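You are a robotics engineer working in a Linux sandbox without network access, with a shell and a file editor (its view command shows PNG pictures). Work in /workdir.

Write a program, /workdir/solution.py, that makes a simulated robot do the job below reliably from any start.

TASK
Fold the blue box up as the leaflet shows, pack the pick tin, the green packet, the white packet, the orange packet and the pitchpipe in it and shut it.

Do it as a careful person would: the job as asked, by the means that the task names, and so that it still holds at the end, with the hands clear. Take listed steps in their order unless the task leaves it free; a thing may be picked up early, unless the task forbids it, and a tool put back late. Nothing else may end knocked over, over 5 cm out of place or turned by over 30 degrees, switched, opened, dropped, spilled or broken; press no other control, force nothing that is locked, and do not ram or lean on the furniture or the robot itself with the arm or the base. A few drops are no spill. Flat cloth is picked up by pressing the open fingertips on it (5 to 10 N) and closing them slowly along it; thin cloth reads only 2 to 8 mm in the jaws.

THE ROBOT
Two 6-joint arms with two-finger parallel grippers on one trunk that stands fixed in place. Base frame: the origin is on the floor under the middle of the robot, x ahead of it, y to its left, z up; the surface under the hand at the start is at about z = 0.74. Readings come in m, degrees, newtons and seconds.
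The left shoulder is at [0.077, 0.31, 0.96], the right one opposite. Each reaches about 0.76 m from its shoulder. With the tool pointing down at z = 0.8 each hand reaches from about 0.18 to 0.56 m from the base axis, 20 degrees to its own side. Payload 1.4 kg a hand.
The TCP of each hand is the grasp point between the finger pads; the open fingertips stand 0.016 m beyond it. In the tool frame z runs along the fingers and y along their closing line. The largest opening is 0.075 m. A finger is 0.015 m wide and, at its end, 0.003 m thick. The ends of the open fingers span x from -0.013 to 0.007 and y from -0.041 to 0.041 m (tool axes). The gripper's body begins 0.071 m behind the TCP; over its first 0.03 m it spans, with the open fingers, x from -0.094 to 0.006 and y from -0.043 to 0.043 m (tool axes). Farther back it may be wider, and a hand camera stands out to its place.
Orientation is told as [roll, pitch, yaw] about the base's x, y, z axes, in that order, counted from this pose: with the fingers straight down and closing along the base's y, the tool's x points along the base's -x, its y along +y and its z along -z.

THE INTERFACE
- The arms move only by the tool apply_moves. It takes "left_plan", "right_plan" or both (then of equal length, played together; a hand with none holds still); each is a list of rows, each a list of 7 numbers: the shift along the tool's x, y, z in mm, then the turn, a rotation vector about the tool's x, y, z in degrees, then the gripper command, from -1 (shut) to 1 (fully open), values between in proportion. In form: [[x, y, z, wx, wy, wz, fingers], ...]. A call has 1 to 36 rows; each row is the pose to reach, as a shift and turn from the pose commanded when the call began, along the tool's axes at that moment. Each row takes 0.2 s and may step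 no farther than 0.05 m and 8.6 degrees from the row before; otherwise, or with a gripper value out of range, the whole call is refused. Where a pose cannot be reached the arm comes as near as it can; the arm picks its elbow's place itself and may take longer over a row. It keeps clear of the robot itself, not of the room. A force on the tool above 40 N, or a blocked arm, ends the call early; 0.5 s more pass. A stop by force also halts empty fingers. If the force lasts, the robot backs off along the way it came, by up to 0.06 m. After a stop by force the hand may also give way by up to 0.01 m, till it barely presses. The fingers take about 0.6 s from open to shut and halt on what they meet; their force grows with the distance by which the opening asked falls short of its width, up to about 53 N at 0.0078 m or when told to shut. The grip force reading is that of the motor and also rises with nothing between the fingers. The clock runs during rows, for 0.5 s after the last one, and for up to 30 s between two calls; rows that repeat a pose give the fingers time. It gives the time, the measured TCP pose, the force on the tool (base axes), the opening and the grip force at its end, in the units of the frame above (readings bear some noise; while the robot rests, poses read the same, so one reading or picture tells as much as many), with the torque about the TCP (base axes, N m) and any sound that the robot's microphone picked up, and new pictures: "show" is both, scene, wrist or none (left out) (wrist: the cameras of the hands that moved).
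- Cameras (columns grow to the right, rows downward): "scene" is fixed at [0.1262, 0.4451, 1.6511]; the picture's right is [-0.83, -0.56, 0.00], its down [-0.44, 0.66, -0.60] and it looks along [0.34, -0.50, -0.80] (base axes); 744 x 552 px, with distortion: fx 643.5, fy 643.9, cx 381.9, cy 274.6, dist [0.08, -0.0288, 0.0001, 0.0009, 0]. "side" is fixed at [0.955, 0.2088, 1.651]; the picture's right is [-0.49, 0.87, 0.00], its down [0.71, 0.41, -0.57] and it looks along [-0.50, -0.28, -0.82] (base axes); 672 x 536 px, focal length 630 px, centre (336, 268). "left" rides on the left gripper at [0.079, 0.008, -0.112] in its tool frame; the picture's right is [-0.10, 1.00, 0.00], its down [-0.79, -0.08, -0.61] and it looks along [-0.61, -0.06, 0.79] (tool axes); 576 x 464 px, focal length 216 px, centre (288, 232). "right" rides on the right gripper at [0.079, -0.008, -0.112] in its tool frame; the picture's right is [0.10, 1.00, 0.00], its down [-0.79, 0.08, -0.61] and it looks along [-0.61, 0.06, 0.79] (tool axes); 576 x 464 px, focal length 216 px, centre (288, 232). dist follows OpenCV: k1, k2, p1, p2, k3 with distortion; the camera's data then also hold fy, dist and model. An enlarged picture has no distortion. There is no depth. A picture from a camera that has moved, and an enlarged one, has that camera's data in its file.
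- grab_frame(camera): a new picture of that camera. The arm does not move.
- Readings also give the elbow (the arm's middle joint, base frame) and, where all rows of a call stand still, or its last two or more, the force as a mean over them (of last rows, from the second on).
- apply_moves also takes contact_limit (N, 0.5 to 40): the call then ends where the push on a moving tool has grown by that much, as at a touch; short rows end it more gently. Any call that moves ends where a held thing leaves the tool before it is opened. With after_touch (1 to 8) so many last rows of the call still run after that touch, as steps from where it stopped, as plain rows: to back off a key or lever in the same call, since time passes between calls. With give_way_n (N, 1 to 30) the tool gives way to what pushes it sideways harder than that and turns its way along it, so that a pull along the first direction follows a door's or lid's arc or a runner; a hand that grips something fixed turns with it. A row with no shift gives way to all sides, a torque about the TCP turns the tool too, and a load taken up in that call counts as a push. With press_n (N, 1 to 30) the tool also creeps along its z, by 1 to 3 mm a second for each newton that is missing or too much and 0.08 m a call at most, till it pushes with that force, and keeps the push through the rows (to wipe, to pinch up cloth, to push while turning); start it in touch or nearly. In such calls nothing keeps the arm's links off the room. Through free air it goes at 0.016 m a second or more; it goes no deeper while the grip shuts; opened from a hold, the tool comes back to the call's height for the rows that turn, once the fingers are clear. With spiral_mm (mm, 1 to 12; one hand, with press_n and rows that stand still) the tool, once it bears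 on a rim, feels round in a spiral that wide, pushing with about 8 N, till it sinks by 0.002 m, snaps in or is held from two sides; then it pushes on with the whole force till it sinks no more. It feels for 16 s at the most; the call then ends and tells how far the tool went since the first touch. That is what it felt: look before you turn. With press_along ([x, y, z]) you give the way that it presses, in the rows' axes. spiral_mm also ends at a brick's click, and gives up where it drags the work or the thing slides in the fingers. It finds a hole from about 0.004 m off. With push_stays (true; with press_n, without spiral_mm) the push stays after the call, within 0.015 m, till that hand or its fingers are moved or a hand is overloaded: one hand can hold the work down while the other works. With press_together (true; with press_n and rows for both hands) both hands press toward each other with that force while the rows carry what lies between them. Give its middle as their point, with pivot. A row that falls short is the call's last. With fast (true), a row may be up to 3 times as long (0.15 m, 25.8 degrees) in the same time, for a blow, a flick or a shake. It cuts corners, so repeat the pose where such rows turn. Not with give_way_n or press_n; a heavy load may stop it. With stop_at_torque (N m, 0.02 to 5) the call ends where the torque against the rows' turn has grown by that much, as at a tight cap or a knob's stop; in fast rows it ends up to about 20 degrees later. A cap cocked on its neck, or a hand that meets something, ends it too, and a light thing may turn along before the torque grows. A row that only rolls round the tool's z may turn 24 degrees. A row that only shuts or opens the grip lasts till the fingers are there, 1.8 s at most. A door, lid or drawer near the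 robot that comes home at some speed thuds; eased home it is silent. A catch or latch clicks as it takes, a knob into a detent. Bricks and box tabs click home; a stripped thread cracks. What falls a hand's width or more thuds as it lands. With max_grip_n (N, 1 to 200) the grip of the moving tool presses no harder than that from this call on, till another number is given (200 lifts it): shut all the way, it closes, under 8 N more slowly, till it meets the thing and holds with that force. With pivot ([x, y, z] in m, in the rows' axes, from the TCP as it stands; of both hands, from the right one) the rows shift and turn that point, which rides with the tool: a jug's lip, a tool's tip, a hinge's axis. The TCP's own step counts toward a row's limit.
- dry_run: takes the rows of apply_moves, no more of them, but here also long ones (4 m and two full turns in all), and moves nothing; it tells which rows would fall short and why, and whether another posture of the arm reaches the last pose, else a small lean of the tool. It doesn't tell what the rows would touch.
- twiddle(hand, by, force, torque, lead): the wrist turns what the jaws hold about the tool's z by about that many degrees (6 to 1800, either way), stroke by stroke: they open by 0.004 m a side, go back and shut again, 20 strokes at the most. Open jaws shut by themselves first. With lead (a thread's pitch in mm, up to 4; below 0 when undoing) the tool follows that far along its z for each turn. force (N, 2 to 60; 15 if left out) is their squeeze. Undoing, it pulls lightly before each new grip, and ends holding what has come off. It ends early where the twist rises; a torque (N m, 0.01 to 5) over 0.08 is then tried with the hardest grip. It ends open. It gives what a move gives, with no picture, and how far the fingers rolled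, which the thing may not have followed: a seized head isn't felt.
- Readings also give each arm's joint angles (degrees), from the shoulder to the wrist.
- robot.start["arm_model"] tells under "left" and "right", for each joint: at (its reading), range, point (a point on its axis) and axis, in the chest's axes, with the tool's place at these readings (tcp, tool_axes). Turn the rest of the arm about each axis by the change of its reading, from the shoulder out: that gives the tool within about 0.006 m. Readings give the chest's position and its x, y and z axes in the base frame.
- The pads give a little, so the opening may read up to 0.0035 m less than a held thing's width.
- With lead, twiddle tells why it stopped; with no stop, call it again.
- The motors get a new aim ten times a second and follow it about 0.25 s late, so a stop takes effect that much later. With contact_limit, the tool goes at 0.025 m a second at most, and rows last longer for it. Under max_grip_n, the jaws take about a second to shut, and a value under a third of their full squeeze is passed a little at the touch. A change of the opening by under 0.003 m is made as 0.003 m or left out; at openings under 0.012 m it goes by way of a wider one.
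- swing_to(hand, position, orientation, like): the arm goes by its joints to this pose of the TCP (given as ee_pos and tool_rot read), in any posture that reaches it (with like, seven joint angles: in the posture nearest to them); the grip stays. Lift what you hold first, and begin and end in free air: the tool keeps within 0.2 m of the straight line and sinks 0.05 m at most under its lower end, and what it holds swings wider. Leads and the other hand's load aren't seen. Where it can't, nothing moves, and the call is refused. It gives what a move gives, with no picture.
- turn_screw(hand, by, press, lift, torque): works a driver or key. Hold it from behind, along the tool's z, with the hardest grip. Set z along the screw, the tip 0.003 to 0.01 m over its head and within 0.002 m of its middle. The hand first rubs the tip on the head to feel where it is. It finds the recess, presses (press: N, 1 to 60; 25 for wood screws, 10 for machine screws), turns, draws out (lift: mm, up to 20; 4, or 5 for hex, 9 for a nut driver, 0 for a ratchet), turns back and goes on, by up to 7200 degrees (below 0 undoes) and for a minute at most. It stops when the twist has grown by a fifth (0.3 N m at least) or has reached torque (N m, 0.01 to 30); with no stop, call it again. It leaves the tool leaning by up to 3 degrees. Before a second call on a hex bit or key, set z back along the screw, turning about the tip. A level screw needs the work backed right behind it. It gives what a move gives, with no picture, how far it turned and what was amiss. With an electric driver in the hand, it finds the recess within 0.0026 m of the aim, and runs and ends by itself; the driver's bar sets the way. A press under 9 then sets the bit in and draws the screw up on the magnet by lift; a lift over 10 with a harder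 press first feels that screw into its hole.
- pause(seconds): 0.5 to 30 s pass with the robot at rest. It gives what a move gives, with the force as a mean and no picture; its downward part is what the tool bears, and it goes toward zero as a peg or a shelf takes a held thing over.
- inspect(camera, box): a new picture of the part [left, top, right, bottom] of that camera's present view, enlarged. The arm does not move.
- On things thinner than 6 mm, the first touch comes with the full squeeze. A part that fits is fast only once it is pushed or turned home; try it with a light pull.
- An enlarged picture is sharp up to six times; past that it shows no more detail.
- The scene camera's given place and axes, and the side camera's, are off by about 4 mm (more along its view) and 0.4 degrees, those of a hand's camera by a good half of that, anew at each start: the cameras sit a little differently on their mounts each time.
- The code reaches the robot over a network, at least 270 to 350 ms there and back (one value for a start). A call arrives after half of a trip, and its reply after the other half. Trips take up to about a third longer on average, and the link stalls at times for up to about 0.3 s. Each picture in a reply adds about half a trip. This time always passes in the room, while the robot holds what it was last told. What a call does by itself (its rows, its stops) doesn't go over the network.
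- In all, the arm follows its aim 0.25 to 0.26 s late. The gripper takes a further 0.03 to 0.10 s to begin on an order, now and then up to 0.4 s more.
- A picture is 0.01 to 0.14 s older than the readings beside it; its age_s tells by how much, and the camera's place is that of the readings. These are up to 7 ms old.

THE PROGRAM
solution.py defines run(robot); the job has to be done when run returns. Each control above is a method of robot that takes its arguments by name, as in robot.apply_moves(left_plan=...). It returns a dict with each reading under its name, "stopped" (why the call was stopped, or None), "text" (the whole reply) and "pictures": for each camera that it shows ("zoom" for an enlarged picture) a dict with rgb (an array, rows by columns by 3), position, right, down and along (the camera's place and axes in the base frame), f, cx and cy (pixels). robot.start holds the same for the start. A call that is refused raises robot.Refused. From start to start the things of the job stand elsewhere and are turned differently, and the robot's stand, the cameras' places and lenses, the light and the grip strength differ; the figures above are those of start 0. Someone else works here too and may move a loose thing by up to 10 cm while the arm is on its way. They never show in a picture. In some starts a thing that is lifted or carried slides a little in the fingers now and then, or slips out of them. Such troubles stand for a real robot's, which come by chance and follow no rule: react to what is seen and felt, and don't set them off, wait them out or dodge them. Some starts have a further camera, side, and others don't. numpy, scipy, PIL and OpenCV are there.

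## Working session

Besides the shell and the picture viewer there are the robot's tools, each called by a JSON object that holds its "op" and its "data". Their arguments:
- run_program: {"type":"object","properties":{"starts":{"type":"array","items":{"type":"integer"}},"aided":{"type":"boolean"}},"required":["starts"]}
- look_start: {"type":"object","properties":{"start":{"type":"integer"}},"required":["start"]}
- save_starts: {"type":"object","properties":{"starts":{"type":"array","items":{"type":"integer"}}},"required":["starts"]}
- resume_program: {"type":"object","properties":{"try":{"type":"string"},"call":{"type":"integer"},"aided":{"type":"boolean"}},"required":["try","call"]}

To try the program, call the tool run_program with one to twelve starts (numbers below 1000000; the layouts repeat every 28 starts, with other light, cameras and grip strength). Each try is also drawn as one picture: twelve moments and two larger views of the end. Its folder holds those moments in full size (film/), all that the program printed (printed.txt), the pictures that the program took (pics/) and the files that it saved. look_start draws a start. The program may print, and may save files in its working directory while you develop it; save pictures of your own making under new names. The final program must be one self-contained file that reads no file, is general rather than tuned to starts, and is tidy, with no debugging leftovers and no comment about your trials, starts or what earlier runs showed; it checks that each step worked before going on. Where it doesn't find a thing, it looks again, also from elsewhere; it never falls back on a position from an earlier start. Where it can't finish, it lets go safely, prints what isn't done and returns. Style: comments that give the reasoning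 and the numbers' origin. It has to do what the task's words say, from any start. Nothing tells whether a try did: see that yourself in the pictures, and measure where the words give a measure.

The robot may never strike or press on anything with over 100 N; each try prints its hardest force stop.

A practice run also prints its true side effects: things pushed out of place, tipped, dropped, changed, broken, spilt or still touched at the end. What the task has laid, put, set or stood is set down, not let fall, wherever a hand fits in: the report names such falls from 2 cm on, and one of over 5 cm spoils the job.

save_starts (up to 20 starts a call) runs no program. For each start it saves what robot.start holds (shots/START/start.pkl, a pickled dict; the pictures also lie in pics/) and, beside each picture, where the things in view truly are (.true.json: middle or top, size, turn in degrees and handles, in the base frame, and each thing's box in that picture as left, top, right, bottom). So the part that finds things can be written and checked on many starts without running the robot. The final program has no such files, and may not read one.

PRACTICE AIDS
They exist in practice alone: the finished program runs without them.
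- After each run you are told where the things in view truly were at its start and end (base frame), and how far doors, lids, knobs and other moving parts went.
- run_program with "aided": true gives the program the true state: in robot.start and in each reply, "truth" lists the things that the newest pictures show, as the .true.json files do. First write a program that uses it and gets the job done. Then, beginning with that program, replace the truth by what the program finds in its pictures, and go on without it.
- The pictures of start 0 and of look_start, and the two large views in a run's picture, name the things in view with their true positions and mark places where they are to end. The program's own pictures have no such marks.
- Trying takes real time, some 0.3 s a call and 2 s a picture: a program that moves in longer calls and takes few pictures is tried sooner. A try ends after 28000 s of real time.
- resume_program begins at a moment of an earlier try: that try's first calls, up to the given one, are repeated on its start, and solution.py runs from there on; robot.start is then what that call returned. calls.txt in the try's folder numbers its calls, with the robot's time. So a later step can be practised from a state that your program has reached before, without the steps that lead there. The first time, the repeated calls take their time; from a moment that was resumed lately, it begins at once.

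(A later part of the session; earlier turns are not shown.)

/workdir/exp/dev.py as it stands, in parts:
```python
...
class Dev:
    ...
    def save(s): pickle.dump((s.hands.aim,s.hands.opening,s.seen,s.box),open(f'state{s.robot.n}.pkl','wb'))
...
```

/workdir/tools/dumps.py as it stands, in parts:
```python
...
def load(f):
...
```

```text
truly, at the start (base frame, m): blue box middle [0.413, -0.06, 0.741], turned -109.0 degrees; pick tin middle [0.7, 0.147, 0.748], turned 178.0 degrees; blue box inside top [0.415, -0.06, 0.743], turned -109.0 degrees; green packet middle [0.54, 0.172, 0.749], turned 122.0 degrees; white packet middle [0.452, 0.138, 0.748], turned 118.0 degrees; orange packet middle [0.579, -0.355, 0.75], turned 67.0 degrees; pitchpipe middle [0.399, -0.309, 0.748], turned 180.0 degrees; blue box right side middle [0.378, -0.164, 0.741], turned to 0.0 degrees (shut 90.0, open 0.0); hand brush middle [0.455, 0.385, 0.889], turned -88.0 degrees; blue box right back ear middle [0.467, -0.194, 0.741], turned to 0.0 degrees (shut 90.0, open 0.0); blue box right front ear middle [0.285, -0.133, 0.741], turned to -0.0 degrees (shut 90.0, open 0.0); blue box back wall middle [0.503, -0.09, 0.741], turned to -0.0 degrees (shut 90.0, open 0.0); blue box front wall middle [0.323, -0.029, 0.741], turned to -0.0 degrees (shut 90.0, open 0.0); blue box right lid wing middle [0.559, -0.215, 0.741], turned to 0.0 degrees (shut 90.0, open 0.0); blue box wall top middle [0.297, -0.02, 0.741], turned to -0.0 degrees (shut 90.0, open 0.0); blue box inner wall middle [0.272, -0.012, 0.741], turned to -0.0 degrees (shut 90.0, open 0.0)
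truly, at the end (base frame, m): blue box middle [0.358, -0.082, 0.741], turned -94.0 degrees; blue box inside top [0.36, -0.082, 0.743], turned -94.0 degrees; blue box right lid wing middle [0.357, -0.163, 0.772], turned to 91.9 degrees (shut 90.0, open 0.0); blue box right side middle [0.352, -0.168, 0.765], turned to 89.3 degrees (shut 90.0, open 0.0); blue box wall top middle [0.29, -0.077, 0.788], turned to 91.4 degrees (shut 90.0, open 0.0); blue box lid middle [0.365, -0.082, 0.789], turned to 92.0 degrees (shut 90.0, open 0.0); blue box lid flap middle [0.298, -0.078, 0.771], turned to 87.4 degrees (shut 90.0, open 0.0); blue box front wall middle [0.286, -0.077, 0.765], turned to 89.4 degrees (shut 90.0, open 0.0); blue box inner wall middle [0.293, -0.078, 0.765], turned to 87.7 degrees (shut 90.0, open 0.0); blue box back wall middle [0.431, -0.087, 0.765], turned to 87.3 degrees (shut 90.0, open 0.0); blue box left lid wing middle [0.367, -0.003, 0.772], turned to 98.1 degrees (shut 90.0, open 0.0); blue box left side middle [0.364, 0.005, 0.765], turned to 89.3 degrees (shut 90.0, open 0.0); blue box left back ear middle [0.43, -0.026, 0.765], turned to 89.4 degrees (shut 90.0, open 0.0); sponge middle [0.452, 0.675, 0.866]; hand brush middle [0.455, 0.385, 0.889], turned -88.0 degrees
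truly, parts that move: blue box right side turns from 90 (shut) to 0 (open) degrees: 0 at the start, 0 to 147.3 on the way, 89.3 at the end; blue box right back ear turns from 90 (shut) to 0 (open) degrees: 0 at the start, -29.7 to 161.2 on the way, 89.5 at the end; blue box right front ear turns from 90 (shut) to 0 (open) degrees: -0 at the start, -29.7 to 160.3 on the way, 89.6 at the end; blue box back wall turns from 90 (shut) to 0 (open) degrees: -0 at the start, -0 to 90.5 on the way, 87.3 at the end; blue box front wall turns from 90 (shut) to 0 (open) degrees: -0 at the start, -0 to 90.5 on the way, 89.4 at the end; blue box right lid wing turns from 90 (shut) to 0 (open) degrees: 0 at the start, 0 to 160.3 on the way, 91.9 at the end; blue box wall top turns from 90 (shut) to 0 (open) degrees: -0 at the start, -0 to 96.8 on the way, 91.4 at the end; blue box inner wall turns from 90 (shut) to 0 (open) degrees: -0 at the start, -0 to 111.1 on the way, 87.7 at the end
The box is folded, packed and shut.

start 528: the program ran to its end; ended at 913 s after 493 calls; force stops 0; side effects: none; picture: runs/120_start528/film.png
truly, at the start (base frame, m): blue box middle [0.385, -0.049, 0.741], turned -83.0 degrees; pick tin middle [0.514, 0.207, 0.748], turned 131.0 degrees; blue box inside top [0.387, -0.049, 0.743], turned -83.0 degrees; green packet middle [0.415, 0.208, 0.749], turned 96.0 degrees; white packet middle [0.314, 0.179, 0.748], turned 144.0 degrees; orange packet middle [0.517, -0.249, 0.75], turned -96.0 degrees; pitchpipe middle [0.591, -0.303, 0.748], turned 107.0 degrees; blue box right front ear middle [0.301, -0.17, 0.741], turned to -0.0 degrees (shut 90.0, open 0.0); hand brush middle [0.405, 0.385, 0.889], turned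 -88.0 degrees; blue box front wall middle [0.29, -0.06, 0.741], turned to -0.0 degrees (shut 90.0, open 0.0); blue box wall top middle [0.264, -0.064, 0.741], turned to -0.0 degrees (shut 90.0, open 0.0); blue box inner wall middle [0.237, -0.067, 0.741], turned to -0.0 degrees (shut 90.0, open 0.0); blue box right side middle [0.398, -0.158, 0.741], turned to 0.0 degrees (shut 90.0, open 0.0); blue box left front ear middle [0.275, 0.049, 0.741], turned to -0.0 degrees (shut 90.0, open 0.0); blue box left side middle [0.372, 0.06, 0.741], turned to 0.0 degrees (shut 90.0, open 0.0); blue box left back ear middle [0.466, 0.072, 0.741], turned to 0.0 degrees (shut 90.0, open 0.0)
truly, at the end (base frame, m): blue box inside top [0.332, -0.098, 0.743], turned -94.0 degrees; blue box right lid wing middle [0.329, -0.18, 0.771], turned to 90.6 degrees (shut 90.0, open 0.0); blue box right side middle [0.325, -0.185, 0.765], turned to 89.4 degrees (shut 90.0, open 0.0); blue box wall top middle [0.262, -0.093, 0.789], turned to 90.3 degrees (shut 90.0, open 0.0); blue box lid middle [0.338, -0.099, 0.789], turned to 92.4 degrees (shut 90.0, open 0.0); blue box lid flap middle [0.27, -0.094, 0.77], turned to 87.1 degrees (shut 90.0, open 0.0); blue box inner wall middle [0.266, -0.094, 0.765], turned to 88.8 degrees (shut 90.0, open 0.0); blue box front wall middle [0.259, -0.093, 0.765], turned to 89.4 degrees (shut 90.0, open 0.0); blue box back wall middle [0.403, -0.103, 0.765], turned to 87.3 degrees (shut 90.0, open 0.0); sponge middle [0.402, 0.675, 0.866]; hand brush middle [0.405, 0.385, 0.889], turned -88.0 degrees; blue box left lid wing middle [0.34, -0.017, 0.771], turned to 93.1 degrees (shut 90.0, open 0.0); blue box left side middle [0.336, -0.012, 0.765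], turned to 89.4 degrees (shut 90.0, open 0.0); sanding block middle [0.485, 0.675, 0.865], turned -84.0 degrees
truly, parts that move: blue box right front ear turns from 90 (shut) to 0 (open) degrees: -0 at the start, -40.2 to 158.4 on the way, 89.6 at the end; blue box front wall turns from 90 (shut) to 0 (open) degrees: -0 at the start, -0 to 90.5 on the way, 89.4 at the end; blue box wall top turns from 90 (shut) to 0 (open) degrees: -0 at the start, -0 to 96 on the way, 90.3 at the end; blue box inner wall turns from 90 (shut) to 0 (open) degrees: -0 at the start, -0 to 109.3 on the way, 88.8 at the end; blue box right side turns from 90 (shut) to 0 (open) degrees: 0 at the start, -0.1 to 149.8 on the way, 89.4 at the end; blue box left front ear turns from 90 (shut) to 0 (open) degrees: -0 at the start, -27.9 to 158.6 on the way, 89.6 at the end; blue box left side turns from 90 (shut) to 0 (open) degrees: 0 at the start, -0.1 to 146.8 on the way, 89.4 at the end; blue box left back ear turns from 90 (shut) to 0 (open) degrees: 0 at the start, -27.9 to 160.7 on the way, 90 at the end
The box is folded, packed and shut.

start 529: the program ran to its end; ended at 854 s after 485 calls; force stops 0; side effects: none; picture: runs/120_start529/film.png
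truly, at the start (base frame, m): blue box middle [0.388, -0.14, 0.741], turned -70.0 degrees; pick tin middle [0.54, 0.153, 0.748], turned 110.0 degrees; blue box inside top [0.39, -0.14, 0.743], turned -70.0 degrees; green packet middle [0.622, 0.075, 0.749], turned -95.0 degrees; white packet middle [0.395, 0.075, 0.748], turned 52.0 degrees; orange packet middle [0.486, -0.364, 0.75], turned 164.0 degrees; pitchpipe middle [0.328, -0.418, 0.748], turned -157.0 degrees; hand brush middle [0.405, 0.335, 0.889], turned -88.0 degrees; sponge middle [0.402, 0.625, 0.866]; sanding block middle [0.485, 0.625, 0.865], turned -84.0 degrees; maple blank middle [0.574, 0.52, 0.862], turned -90.0 degrees; blue box wall top middle [0.273, -0.181, 0.741], turned to -0.0 degrees (shut 90.0, open 0.0); blue box front wall middle [0.299, -0.172, 0.741], turned to -0.0 degrees (shut 90.0, open 0.0); blue box inner wall middle [0.248, -0.19, 0.741], turned to -0.0 degrees (shut 90.0, open 0.0); blue box right front ear middle [0.333, -0.277, 0.741], turned to -0.0 degrees (shut 90.0, open 0.0); blue box left front ear middle [0.26, -0.069, 0.741], turned to -0.0 degrees (shut 90.0, open 0.0)
truly, at the end (base frame, m): blue box inside top [0.355, -0.11, 0.743], turned -92.0 degrees; blue box right lid wing middle [0.354, -0.191, 0.772], turned to 91.9 degrees (shut 90.0, open 0.0); blue box right side middle [0.349, -0.197, 0.765], turned to 89.3 degrees (shut 90.0, open 0.0); blue box wall top middle [0.284, -0.107, 0.789], turned to 90.5 degrees (shut 90.0, open 0.0); blue box lid middle [0.36, -0.11, 0.79], turned to 91.7 degrees (shut 90.0, open 0.0); blue box lid flap middle [0.293, -0.108, 0.772], turned to 87.7 degrees (shut 90.0, open 0.0); blue box inner wall middle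 [0.288, -0.107, 0.765], turned to 88.6 degrees (shut 90.0, open 0.0); blue box front wall middle [0.281, -0.107, 0.765], turned to 89.4 degrees (shut 90.0, open 0.0); sponge middle [0.402, 0.625, 0.866]; blue box back wall middle [0.426, -0.113, 0.765], turned to 87.3 degrees (shut 90.0, open 0.0); blue box left lid wing middle [0.36, -0.03, 0.772], turned to 95.6 degrees (shut 90.0, open 0.0); blue box left back ear middle [0.424, -0.052, 0.765], turned to 89.4 degrees (shut 90.0, open 0.0); hand brush middle [0.405, 0.335, 0.889], turned -88.0 degrees; blue box left side middle [0.356, -0.023, 0.765], turned to 89.3 degrees (shut 90.0, open 0.0); sanding block middle [0.485, 0.625, 0.865], turned -84.0 degrees
truly, parts that move: blue box wall top turns from 90 (shut) to 0 (open) degrees: -0 at the start, -0 to 96.6 on the way, 90.5 at the end; blue box front wall turns from 90 (shut) to 0 (open) degrees: -0 at the start, -0 to 90.5 on the way, 89.4 at the end; blue box inner wall turns from 90 (shut) to 0 (open) degrees: -0 at the start, -0 to 110.7 on the way, 88.6 at the end; blue box right front ear turns from 90 (shut) to 0 (open) degrees: -0 at the start, -35.5 to 156.6 on the way, 89.6 at the end; blue box left front ear turns from 90 (shut) to 0 (open) degrees: -0 at the start, -27.2 to 160.9 on the way, 89.6 at the end; blue box left side turns from 90 (shut) to 0 (open) degrees: 0 at the start, -0.1 to 146 on the way, 89.3 at the end; blue box right side turns from 90 (shut) to 0 (open) degrees: 0 at the start, 0 to 148.7 on the way, 89.3 at the end; blue box right back ear turns from 90 (shut) to 0 (open) degrees: 0 at the start, -35.4 to 160.3 on the way, 89.5 at the end
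The box is folded, packed and shut.

start 530: the program ran to its end; ended at 882 s after 477 calls; force stops 0; side effects: none; picture: runs/120_start530/film.png
truly, at the start (base frame, m): blue box middle [0.417, -0.083, 0.741], turned -106.0 degrees; pick tin middle [0.369, 0.148, 0.748], turned -105.0 degrees; blue box inside top [0.418, -0.083, 0.743], turned -106.0 degrees; green packet middle [0.535, 0.084, 0.749], turned 154.0 degrees; white packet middle [0.668, 0.121, 0.748], turned 71.0 degrees; orange packet middle [0.514, -0.405, 0.75], turned -177.0 degrees; pitchpipe middle [0.604, -0.322, 0.748], turned 39.0 degrees; blue box right side middle [0.386, -0.189, 0.741], turned to 0.0 degrees (shut 90.0, open 0.0); blue box right front ear middle [0.292, -0.161, 0.741], turned to -0.0 degrees (shut 90.0, open 0.0); hand brush middle [0.455, 0.335, 0.889], turned -88.0 degrees; blue box right back ear middle [0.477, -0.215, 0.741], turned to 0.0 degrees (shut 90.0, open 0.0); blue box front wall middle [0.325, -0.056, 0.741], turned to -0.0 degrees (shut 90.0, open 0.0); blue box wall top middle [0.299, -0.049, 0.741], turned to -0.0 degrees (shut 90.0, open 0.0); blue box inner wall middle [0.274, -0.041, 0.741], turned to -0.0 degrees (shut 90.0, open 0.0); sponge middle [0.452, 0.625, 0.866]; blue box back wall middle [0.508, -0.11, 0.741], turned to -0.0 degrees (shut 90.0, open 0.0)
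truly, at the end (base frame, m): blue box middle [0.357, -0.113, 0.741], turned -90.0 degrees; blue box inside top [0.359, -0.113, 0.743], turned -90.0 degrees; blue box right lid wing middle [0.361, -0.195, 0.771], turned to 89.9 degrees (shut 90.0, open 0.0); blue box right side middle [0.357, -0.2, 0.765], turned to 89.3 degrees (shut 90.0, open 0.0); blue box wall top middle [0.289, -0.113, 0.789], turned to 90.4 degrees (shut 90.0, open 0.0); blue box lid middle [0.364, -0.113, 0.789], turned to 92.5 degrees (shut 90.0, open 0.0); blue box lid flap middle [0.297, -0.113, 0.77], turned to 87.0 degrees (shut 90.0, open 0.0); blue box front wall middle [0.285, -0.113, 0.765], turned to 89.4 degrees (shut 90.0, open 0.0); blue box inner wall middle [0.293, -0.113, 0.765], turned to 88.7 degrees (shut 90.0, open 0.0); blue box back wall middle [0.43, -0.113, 0.765], turned to 87.3 degrees (shut 90.0, open 0.0); blue box left lid wing middle [0.361, -0.034, 0.771], turned to 98.3 degrees (shut 90.0, open 0.0); sponge middle [0.452, 0.625, 0.866]; blue box left side middle [0.357, -0.026, 0.765], turned to 89.4 degrees (shut 90.0, open 0.0); hand brush middle [0.455, 0.335, 0.889], turned -88.0 degrees
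truly, parts that move: blue box right side turns from 90 (shut) to 0 (open) degrees: 0 at the start, 0 to 148.1 on the way, 89.3 at the end; blue box right front ear turns from 90 (shut) to 0 (open) degrees: -0 at the start, -33.3 to 155.6 on the way, 89.6 at the end; blue box right back ear turns from 90 (shut) to 0 (open) degrees: 0 at the start, -33.3 to 159.3 on the way, 89.9 at the end; blue box front wall turns from 90 (shut) to 0 (open) degrees: -0 at the start, -0 to 90.5 on the way, 89.4 at the end; blue box wall top turns from 90 (shut) to 0 (open) degrees: -0 at the start, -0 to 96.2 on the way, 90.4 at the end; blue box inner wall turns from 90 (shut) to 0 (open) degrees: -0 at the start, -0 to 109.8 on the way, 88.7 at the end; blue box back wall turns from 90 (shut) to 0 (open) degrees: -0 at the start, -0.6 to 90.5 on the way, 87.3 at the end; blue box right lid wing turns from 90 (shut) to 0 (open) degrees: 0 at the start, 0 to 158.4 on the way, 89.9 at the end
The box is folded, packed and shut.

start 531: the program ran to its end; ended at 881 s after 492 calls; force stops 0; side effects: none; picture: runs/120_start531/film.png
truly, at the start (base frame, m): blue box middle [0.339, -0.17, 0.741], turned -110.0 degrees; pick tin middle [0.481, 0.092, 0.748], turned -95.0 degrees; blue box inside top [0.341, -0.17, 0.743], turned -110.0 degrees; green packet middle [0.257, 0.094, 0.749], turned -136.0 degrees; white packet middle [0.392, 0.116, 0.748], turned -97.0 degrees; orange packet middle [0.252, -0.343, 0.75], turned 56.0 degrees; pitchpipe middle [0.489, -0.418, 0.748], turned 145.0 degrees; hand brush middle [0.355, 0.285, 0.889], turned -88.0 degrees; sponge middle [0.352, 0.575, 0.866]; blue box right side middle [0.301, -0.273, 0.741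], turned to 0.0 degrees (shut 90.0, open 0.0); blue box right back ear middle [0.389, -0.306, 0.741], turned to 0.0 degrees (shut 90.0, open 0.0); blue box right front ear middle [0.209, -0.239, 0.741], turned to -0.0 degrees (shut 90.0, open 0.0); blue box back wall middle [0.428, -0.203, 0.741], turned to -0.0 degrees (shut 90.0, open 0.0); blue box front wall middle [0.25, -0.137, 0.741], turned to -0.0 degrees (shut 90.0, open 0.0); sanding block middle [0.435, 0.575, 0.865], turned -84.0 degrees; maple blank middle [0.524, 0.47, 0.862], turned -90.0 degrees
truly, at the end (base frame, m): blue box middle [0.339, -0.143, 0.741], turned -93.0 degrees; blue box inside top [0.34, -0.143, 0.743], turned -93.0 degrees; sponge middle [0.352, 0.575, 0.866]; blue box right lid wing middle [0.338, -0.225, 0.772], turned to 91.7 degrees (shut 90.0, open 0.0); blue box right side middle [0.334, -0.23, 0.765], turned to 89.6 degrees (shut 90.0, open 0.0); blue box wall top middle [0.27, -0.14, 0.789], turned to 90.2 degrees (shut 90.0, open 0.0); blue box lid middle [0.346, -0.144, 0.789], turned to 91.8 degrees (shut 90.0, open 0.0); blue box lid flap middle [0.278, -0.14, 0.771], turned to 87.7 degrees (shut 90.0, open 0.0); blue box inner wall middle [0.274, -0.14, 0.765], turned to 88.9 degrees (shut 90.0, open 0.0); blue box front wall middle [0.267, -0.14, 0.765], turned to 89.4 degrees (shut 90.0, open 0.0); sanding block middle [0.435, 0.575, 0.865], turned -84.0 degrees; blue box back wall middle [0.411, -0.147, 0.765], turned to 87.3 degrees (shut 90.0, open 0.0); hand brush middle [0.353, 0.286, 0.889], turned -88.0 degrees; blue box left lid wing middle [0.347, -0.064, 0.772], turned to 98.2 degrees (shut 90.0, open 0.0); blue box left back ear middle [0.41, -0.087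, 0.765], turned to 89.8 degrees (shut 90.0, open 0.0); blue box left side middle [0.343, -0.057, 0.765], turned to 89.3 degrees (shut 90.0, open 0.0)
truly, parts that move: blue box right side turns from 90 (shut) to 0 (open) degrees: 0 at the start, 0 to 147.6 on the way, 89.6 at the end; blue box right back ear turns from 90 (shut) to 0 (open) degrees: 0 at the start, -31.2 to 160.2 on the way, 90.1 at the end; blue box right front ear turns from 90 (shut) to 0 (open) degrees: -0 at the start, -31.2 to 154.6 on the way, 89.6 at the end; blue box back wall turns from 90 (shut) to 0 (open) degrees: -0 at the start, -0.1 to 90.5 on the way, 87.3 at the end; blue box front wall turns from 90 (shut) to 0 (open) degrees: -0 at the start, -0 to 90.6 on the way, 89.4 at the end; blue box wall top turns from 90 (shut) to 0 (open) degrees: -0 at the start, -0 to 94.9 on the way, 90.2 at the end; blue box inner wall turns from 90 (shut) to 0 (open) degrees: -0 at the start, -0 to 110.4 on the way, 88.9 at the end; blue box right lid wing turns from 90 (shut) to 0 (open) degrees: 0 at the start, 0 to 159.7 on the way, 91.7 at the end
The box is folded, packed and shut.

start 532: the program ran to its end; ended at 836 s after 437 calls; force stops 0; side effects: none; picture: runs/120_start532/film.png
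truly, at the start (base frame, m): blue box middle [0.43, -0.06, 0.741], turned -85.0 degrees; pick tin middle [0.619, 0.153, 0.748], turned -83.0 degrees; blue box inside top [0.432, -0.06, 0.743], turned -85.0 degrees; green packet middle [0.54, 0.152, 0.749], turned 97.0 degrees; white packet middle [0.37, 0.199, 0.748], turned 78.0 degrees; orange packet middle [0.446, -0.323, 0.75], turned 163.0 degrees; pitchpipe middle [0.589, -0.294, 0.748], turned -115.0 degrees; hand brush middle [0.405, 0.385, 0.889], turned -88.0 degrees; blue box wall top middle [0.309, -0.071, 0.741], turned to -0.0 degrees (shut 90.0, open 0.0); blue box inner wall middle [0.282, -0.074, 0.741], turned to 0.0 degrees (shut 90.0, open 0.0); blue box right front ear middle [0.344, -0.178, 0.741], turned to -0.0 degrees (shut 90.0, open 0.0); blue box front wall middle [0.336, -0.069, 0.741], turned to -0.0 degrees (shut 90.0, open 0.0); blue box right side middle [0.441, -0.169, 0.741], turned to 0.0 degrees (shut 90.0, open 0.0); blue box left front ear middle [0.323, 0.041, 0.741], turned to -0.0 degrees (shut 90.0, open 0.0); sponge middle [0.402, 0.675, 0.866]; blue box left side middle [0.42, 0.05, 0.741], turned to 0.0 degrees (shut 90.0, open 0.0)
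truly, at the end (base frame, m): blue box inside top [0.333, -0.097, 0.743], turned -91.0 degrees; blue box right lid wing middle [0.334, -0.177, 0.769], turned to 95.2 degrees (shut 90.0, open 0.0); blue box right side middle [0.33, -0.184, 0.765], turned to 89.5 degrees (shut 90.0, open 0.0); blue box wall top middle [0.263, -0.095, 0.788], turned to 92.7 degrees (shut 90.0, open 0.0); blue box lid middle [0.339, -0.097, 0.787], turned to 93.7 degrees (shut 90.0, open 0.0); blue box lid flap middle [0.272, -0.096, 0.767], turned to 85.9 degrees (shut 90.0, open 0.0); blue box front wall middle [0.26, -0.095, 0.765], turned to 89.4 degrees (shut 90.0, open 0.0); blue box inner wall middle [0.267, -0.095, 0.765], turned to 86.5 degrees (shut 90.0, open 0.0); blue box back wall middle [0.404, -0.099, 0.765], turned to 87.4 degrees (shut 90.0, open 0.0); blue box left lid wing middle [0.338, -0.018, 0.769], turned to 98.3 degrees (shut 90.0, open 0.0); sponge middle [0.402, 0.675, 0.866]; blue box left side middle [0.334, -0.01, 0.765], turned to 89.5 degrees (shut 90.0, open 0.0); hand brush middle [0.405, 0.385, 0.889], turned -88.0 degrees; sanding block middle [0.485, 0.675, 0.865], turned -84.0 degrees
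truly, parts that move: blue box wall top turns from 90 (shut) to 0 (open) degrees: -0 at the start, -0 to 96.5 on the way, 92.7 at the end; blue box inner wall turns from 90 (shut) to 0 (open) degrees: 0 at the start, 0 to 109.6 on the way, 86.5 at the end; blue box right front ear turns from 90 (shut) to 0 (open) degrees: -0 at the start, -31.2 to 157.5 on the way, 89.6 at the end; blue box front wall turns from 90 (shut) to 0 (open) degrees: -0 at the start, -0 to 90.5 on the way, 89.4 at the end; blue box right side turns from 90 (shut) to 0 (open) degrees: 0 at the start, 0 to 147.6 on the way, 89.5 at the end; blue box left front ear turns from 90 (shut) to 0 (open) degrees: -0 at the start, -31.8 to 159.9 on the way, 89.6 at the end; blue box left side turns from 90 (shut) to 0 (open) degrees: 0 at the start, 0 to 147.8 on the way, 89.5 at the end; blue box right back ear turns from 90 (shut) to 0 (open) degrees: 0 at the start, -31.1 to 161 on the way, 89.6 at the end
The box is folded, packed and shut.

start 533: the program ran to its end; ended at 825 s after 445 calls; force stops 0; side effects: none; picture: runs/120_start533/film.png
truly, at the start (base frame, m): blue box middle [0.332, -0.197, 0.741], turned -80.0 degrees; pick tin middle [0.269, 0.066, 0.748], turned 121.0 degrees; blue box inside top [0.334, -0.197, 0.743], turned -80.0 degrees; green packet middle [0.493, 0.144, 0.749], turned -139.0 degrees; white packet middle [0.403, 0.044, 0.748], turned -158.0 degrees; orange packet middle [0.582, -0.375, 0.75], turned -44.0 degrees; pitchpipe middle [0.342, -0.407, 0.748], turned 11.0 degrees; hand brush middle [0.355, 0.335, 0.889], turned -88.0 degrees; sponge middle [0.352, 0.625, 0.866]; maple blank middle [0.524, 0.52, 0.862], turned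 -90.0 degrees; sanding block middle [0.435, 0.625, 0.865], turned -84.0 degrees; blue box right front ear middle [0.255, -0.322, 0.741], turned to -0.0 degrees (shut 90.0, open 0.0); blue box right side middle [0.351, -0.306, 0.741], turned to 0.0 degrees (shut 90.0, open 0.0); blue box front wall middle [0.238, -0.214, 0.741], turned to -0.0 degrees (shut 90.0, open 0.0); blue box wall top middle [0.212, -0.218, 0.741], turned to -0.0 degrees (shut 90.0, open 0.0); blue box right back ear middle [0.444, -0.289, 0.741], turned to 0.0 degrees (shut 90.0, open 0.0)
truly, at the end (base frame, m): blue box middle [0.345, -0.111, 0.741], turned -93.0 degrees; blue box inside top [0.347, -0.111, 0.743], turned -93.0 degrees; blue box right lid wing middle [0.345, -0.193, 0.77], turned to 90.9 degrees (shut 90.0, open 0.0); blue box right side middle [0.34, -0.197, 0.765], turned to 89.5 degrees (shut 90.0, open 0.0); sponge middle [0.352, 0.625, 0.866]; blue box wall top middle [0.276, -0.107, 0.788], turned to 90.9 degrees (shut 90.0, open 0.0); blue box lid middle [0.352, -0.111, 0.788], turned to 93.2 degrees (shut 90.0, open 0.0); blue box lid flap middle [0.285, -0.108, 0.768], turned to 86.5 degrees (shut 90.0, open 0.0); blue box front wall middle [0.273, -0.107, 0.765], turned to 89.4 degrees (shut 90.0, open 0.0); blue box inner wall middle [0.28, -0.107, 0.765], turned to 88.3 degrees (shut 90.0, open 0.0); blue box back wall middle [0.417, -0.115, 0.765], turned to 87.4 degrees (shut 90.0, open 0.0); hand brush middle [0.355, 0.335, 0.889], turned -88.0 degrees; sanding block middle [0.435, 0.625, 0.865], turned -84.0 degrees; blue box left lid wing middle [0.353, -0.032, 0.77], turned to 98.4 degrees (shut 90.0, open 0.0); blue box left side middle [0.349, -0.024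, 0.765], turned to 89.5 degrees (shut 90.0, open 0.0); maple blank middle [0.524, 0.52, 0.862], turned -90.0 degrees
truly, parts that move: blue box right front ear turns from 90 (shut) to 0 (open) degrees: -0 at the start, -30.4 to 154.7 on the way, 89.6 at the end; blue box right side turns from 90 (shut) to 0 (open) degrees: 0 at the start, 0 to 147.4 on the way, 89.5 at the end; blue box front wall turns from 90 (shut) to 0 (open) degrees: -0 at the start, -0 to 90.5 on the way, 89.4 at the end; blue box wall top turns from 90 (shut) to 0 (open) degrees: -0 at the start, -0 to 96.7 on the way, 90.9 at the end; blue box right back ear turns from 90 (shut) to 0 (open) degrees: 0 at the start, -30.3 to 161.7 on the way, 90.3 at the end; blue box right lid wing turns from 90 (shut) to 0 (open) degrees: 0 at the start, 0 to 160.3 on the way, 90.9 at the end; blue box back wall turns from 90 (shut) to 0 (open) degrees: -0 at the start, -0.1 to 90.5 on the way, 87.4 at the end; blue box inner wall turns from 90 (shut) to 0 (open) degrees: -0 at the start, -0 to 111 on the way, 88.3 at the end
The box is folded, packed and shut.

start 534: the program ran to its end; ended at 997 s after 577 calls; force stops 0; side effects: none; picture: runs/120_start534/film.png
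truly, at the start (base frame, m): blue box middle [0.457, -0.178, 0.741], turned -120.0 degrees; pick tin middle [0.551, -0.007, 0.748], turned -179.0 degrees; blue box inside top [0.459, -0.179, 0.743], turned -120.0 degrees; green packet middle [0.338, 0.058, 0.749], turned 90.0 degrees; white packet middle [0.659, 0.038, 0.748], turned -165.0 degrees; orange packet middle [0.352, -0.345, 0.75], turned -32.0 degrees; pitchpipe middle [0.517, -0.411, 0.748], turned 57.0 degrees; hand brush middle [0.455, 0.335, 0.889], turned -88.0 degrees; blue box right front ear middle [0.317, -0.224, 0.741], turned to -0.0 degrees (shut 90.0, open 0.0); blue box right side middle [0.401, -0.273, 0.741], turned to 0.0 degrees (shut 90.0, open 0.0); blue box front wall middle [0.375, -0.13, 0.741], turned to -0.0 degrees (shut 90.0, open 0.0); blue box wall top middle [0.352, -0.116, 0.741], turned to -0.0 degrees (shut 90.0, open 0.0); sponge middle [0.452, 0.625, 0.866]; blue box inner wall middle [0.329, -0.103, 0.741], turned to 0.0 degrees (shut 90.0, open 0.0); blue box right back ear middle [0.483, -0.321, 0.741], turned to 0.0 degrees (shut 90.0, open 0.0); sanding block middle [0.535, 0.625, 0.865], turned -84.0 degrees
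truly, at the end (base frame, m): blue box inside top [0.363, -0.115, 0.743], turned -94.0 degrees; blue box right side middle [0.356, -0.201, 0.765], turned to 89.6 degrees (shut 90.0, open 0.0); blue box right lid wing middle [0.361, -0.197, 0.768], turned to 88.6 degrees (shut 90.0, open 0.0); blue box wall top middle [0.293, -0.11, 0.788], turned to 92.4 degrees (shut 90.0, open 0.0); blue box lid middle [0.369, -0.115, 0.786], turned to 94.5 degrees (shut 90.0, open 0.0); blue box front wall middle [0.29, -0.11, 0.765], turned to 89.4 degrees (shut 90.0, open 0.0); blue box inner wall middle [0.297, -0.11, 0.765], turned to 86.8 degrees (shut 90.0, open 0.0); blue box lid flap middle [0.302, -0.11, 0.765], turned to 85.2 degrees (shut 90.0, open 0.0); blue box back wall middle [0.434, -0.119, 0.765], turned to 87.5 degrees (shut 90.0, open 0.0); sponge middle [0.452, 0.625, 0.866]; blue box left lid wing middle [0.372, -0.035, 0.768], turned to 95.6 degrees (shut 90.0, open 0.0); blue box left side middle [0.368, -0.028, 0.765], turned to 89.9 degrees (shut 90.0, open 0.0); hand brush middle [0.455, 0.335, 0.889], turned -88.0 degrees; sanding block middle [0.535, 0.625, 0.865], turned -84.0 degrees
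truly, parts that move: blue box right front ear turns from 90 (shut) to 0 (open) degrees: -0 at the start, -32.3 to 154.1 on the way, 89.6 at the end; blue box right side turns from 90 (shut) to 0 (open) degrees: 0 at the start, 0 to 147.9 on the way, 89.6 at the end; blue box front wall turns from 90 (shut) to 0 (open) degrees: -0 at the start, -0 to 90.5 on the way, 89.4 at the end; blue box wall top turns from 90 (shut) to 0 (open) degrees: -0 at the start, -0 to 96.9 on the way, 92.4 at the end; blue box inner wall turns from 90 (shut) to 0 (open) degrees: 0 at the start, 0 to 111 on the way, 86.8 at the end; blue box right back ear turns from 90 (shut) to 0 (open) degrees: 0 at the start, -32.2 to 162.4 on the way, 89.8 at the end; blue box back wall turns from 90 (shut) to 0 (open) degrees: -0 at the start, -0.1 to 90.5 on the way, 87.5 at the end; blue box left front ear turns from 90 (shut) to 0 (open) degrees: -0 at the start, -33.1 to 159.6 on the way, 89.6 at the end
The box is folded, packed and shut.

start 535: the program ran to its end; ended at 971 s after 548 calls; force stops 0; side effects: none; picture: runs/120_start535/film.png
truly, at the start (base frame, m): blue box middle [0.419, -0.076, 0.741], turned -116.0 degrees; pick tin middle [0.4, 0.208, 0.748], turned 67.0 degrees; blue box inside top [0.421, -0.077, 0.743], turned -116.0 degrees; green packet middle [0.492, 0.149, 0.749], turned 34.0 degrees; white packet middle [0.61, 0.073, 0.748], turned 21.0 degrees; orange packet middle [0.384, -0.336, 0.75], turned 118.0 degrees; pitchpipe middle [0.737, -0.28, 0.748], turned 22.0 degrees; blue box right side middle [0.37, -0.175, 0.741], turned to 0.0 degrees (shut 90.0, open 0.0); hand brush middle [0.455, 0.385, 0.889], turned -88.0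 degrees; blue box right front ear middle [0.283, -0.131, 0.741], turned to -0.0 degrees (shut 90.0, open 0.0); blue box right back ear middle [0.455, -0.217, 0.741], turned to 0.0 degrees (shut 90.0, open 0.0); blue box front wall middle [0.334, -0.034, 0.741], turned to -0.0 degrees (shut 90.0, open 0.0); blue box wall top middle [0.31, -0.022, 0.741], turned to -0.0 degrees (shut 90.0, open 0.0); blue box back wall middle [0.505, -0.119, 0.741], turned to -0.0 degrees (shut 90.0, open 0.0); blue box inner wall middle [0.286, -0.01, 0.741], turned to -0.0 degrees (shut 90.0, open 0.0); blue box right lid wing middle [0.544, -0.249, 0.741], turned to 0.0 degrees (shut 90.0, open 0.0)
truly, at the end (base frame, m): blue box inside top [0.354, -0.098, 0.743], turned -92.0 degrees; blue box right lid wing middle [0.353, -0.178, 0.772], turned to 96.3 degrees (shut 90.0, open 0.0); blue box right side middle [0.349, -0.184, 0.765], turned to 89.4 degrees (shut 90.0, open 0.0); blue box wall top middle [0.284, -0.095, 0.788], turned to 92.1 degrees (shut 90.0, open 0.0); blue box lid middle [0.359, -0.098, 0.79], turned to 91.6 degrees (shut 90.0, open 0.0); blue box lid flap middle [0.292, -0.095, 0.772], turned to 87.8 degrees (shut 90.0, open 0.0); blue box front wall middle [0.28, -0.095, 0.765], turned to 89.4 degrees (shut 90.0, open 0.0); blue box inner wall middle [0.287, -0.095, 0.765], turned to 87.0 degrees (shut 90.0, open 0.0); blue box back wall middle [0.425, -0.1, 0.765], turned to 87.3 degrees (shut 90.0, open 0.0); blue box left lid wing middle [0.359, -0.018, 0.772], turned to 98.5 degrees (shut 90.0, open 0.0); blue box left side middle [0.355, -0.011, 0.765], turned to 89.4 degrees (shut 90.0, open 0.0); blue box left back ear middle [0.423, -0.04, 0.765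], turned to 89.6 degrees (shut 90.0, open 0.0); sponge middle [0.452, 0.675, 0.866]; hand brush middle [0.455, 0.385, 0.889], turned -88.0 degrees
truly, parts that move: blue box right side turns from 90 (shut) to 0 (open) degrees: 0 at the start, -0.1 to 147.4 on the way, 89.4 at the end; blue box right front ear turns from 90 (shut) to 0 (open) degrees: -0 at the start, -30.5 to 159.2 on the way, 89.6 at the end; blue box right back ear turns from 90 (shut) to 0 (open) degrees: 0 at the start, -30.4 to 159.8 on the way, 89.7 at the end; blue box front wall turns from 90 (shut) to 0 (open) degrees: -0 at the start, -0 to 90.5 on the way, 89.4 at the end; blue box wall top turns from 90 (shut) to 0 (open) degrees: -0 at the start, -0 to 96.2 on the way, 92.1 at the end; blue box back wall turns from 90 (shut) to 0 (open) degrees: -0 at the start, -0.1 to 90.5 on the way, 87.3 at the end; blue box inner wall turns from 90 (shut) to 0 (open) degrees: -0 at the start, -0 to 102.8 on the way, 87 at the end; blue box right lid wing turns from 90 (shut) to 0 (open) degrees: 0 at the start, 0 to 169.4 on the way, 96.3 at the end
The box is folded, packed and shut.
```

```bash
cd /workdir && cat > tools/ends.py <<'EOF'
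import glob,re,json,sys
from PIL import Image,ImageDraw
import numpy as np
run=sys.argv[1]; starts=eval(sys.argv[2])
o=Image.new('RGB',(1620,240*((len(starts)+2)//3)))
for k,s in enumerate(starts):
    d=f'runs/{run}_start{s}/'
    fs=sorted(glob.glob(d+'pics/*_right.png'),key=lambda f:int(re.findall(r'(\d+)_right',f)[0]))
    pick=None
    for f in fs:
        j=json.load(open(f[:-3]+'json')); al=np.array(j['along']); p=j['position']
        if 0.925<p[2]<0.97 and 0.25<p[0]<0.36 and abs(al[1])<0.25 and al[0]>0.4: pick=f
    a=Image.open(pick or fs[-1]).convert('RGB').crop((150,0,450,300)).resize((240,240),Image.LANCZOS)
    b=Image.open(sorted(glob.glob(d+'film/*.png'))[-1]).convert('RGB').crop((70,0,570,400)).resize((300,240),Image.LANCZOS)
    ImageDraw.Draw(a).text((4,4),str(s),fill=(255,0,0)); o.paste(a,(k%3*540,k//3*240)); o.paste(b,(k%3*540+240,k//3*240))
o.save('v/a.png')
EOF
python3 tools/ends.py 120 'range(524,536)'
```

```text
(no output)
```

View /workdir/v/a.png

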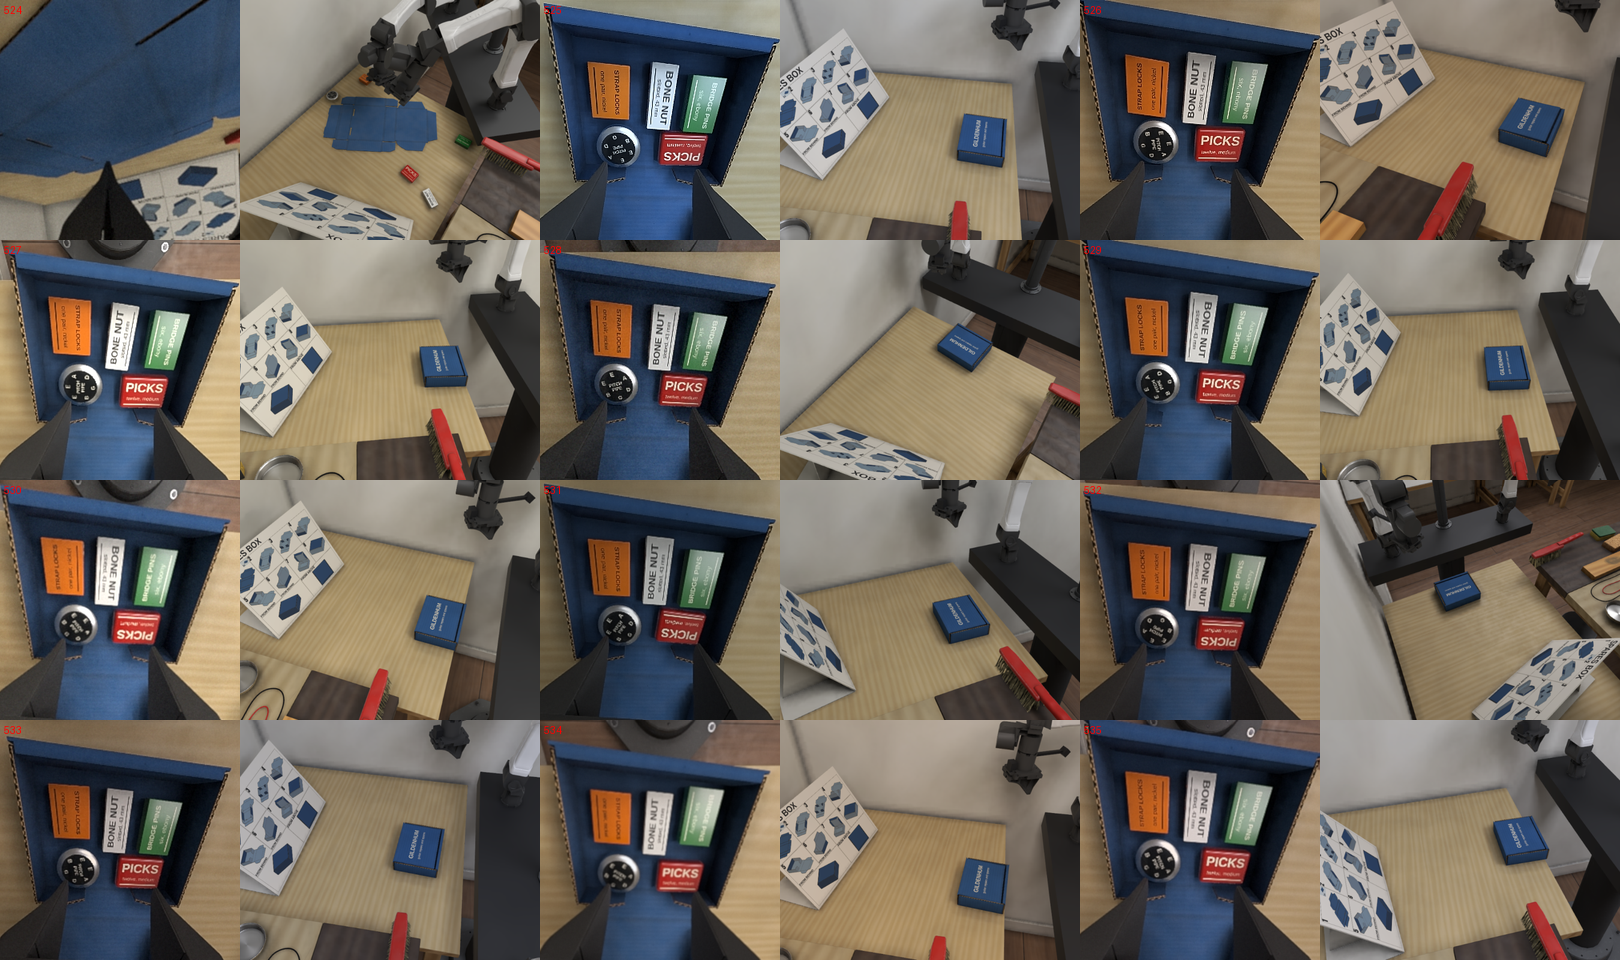

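```bash
cd /workdir && cmp solution.py old/final_c.py && echo same && python3 -m py_compile solution.py && wc solution.py && grep -nE "open\(|imread|imwrite|pickle|truth|np\.load|np\.save|\.save\(" solution.py; grep -nEi "start [0-9]+|layout|trial|earlier run|debug|TODO" solution.py; ls
```

```text
same
  2246  15343 120120 solution.py
__pycache__
b.sh
dev.sh
exp
last.sh
old
pics
runs
shots
solution.py
src
start0
tools
v
```

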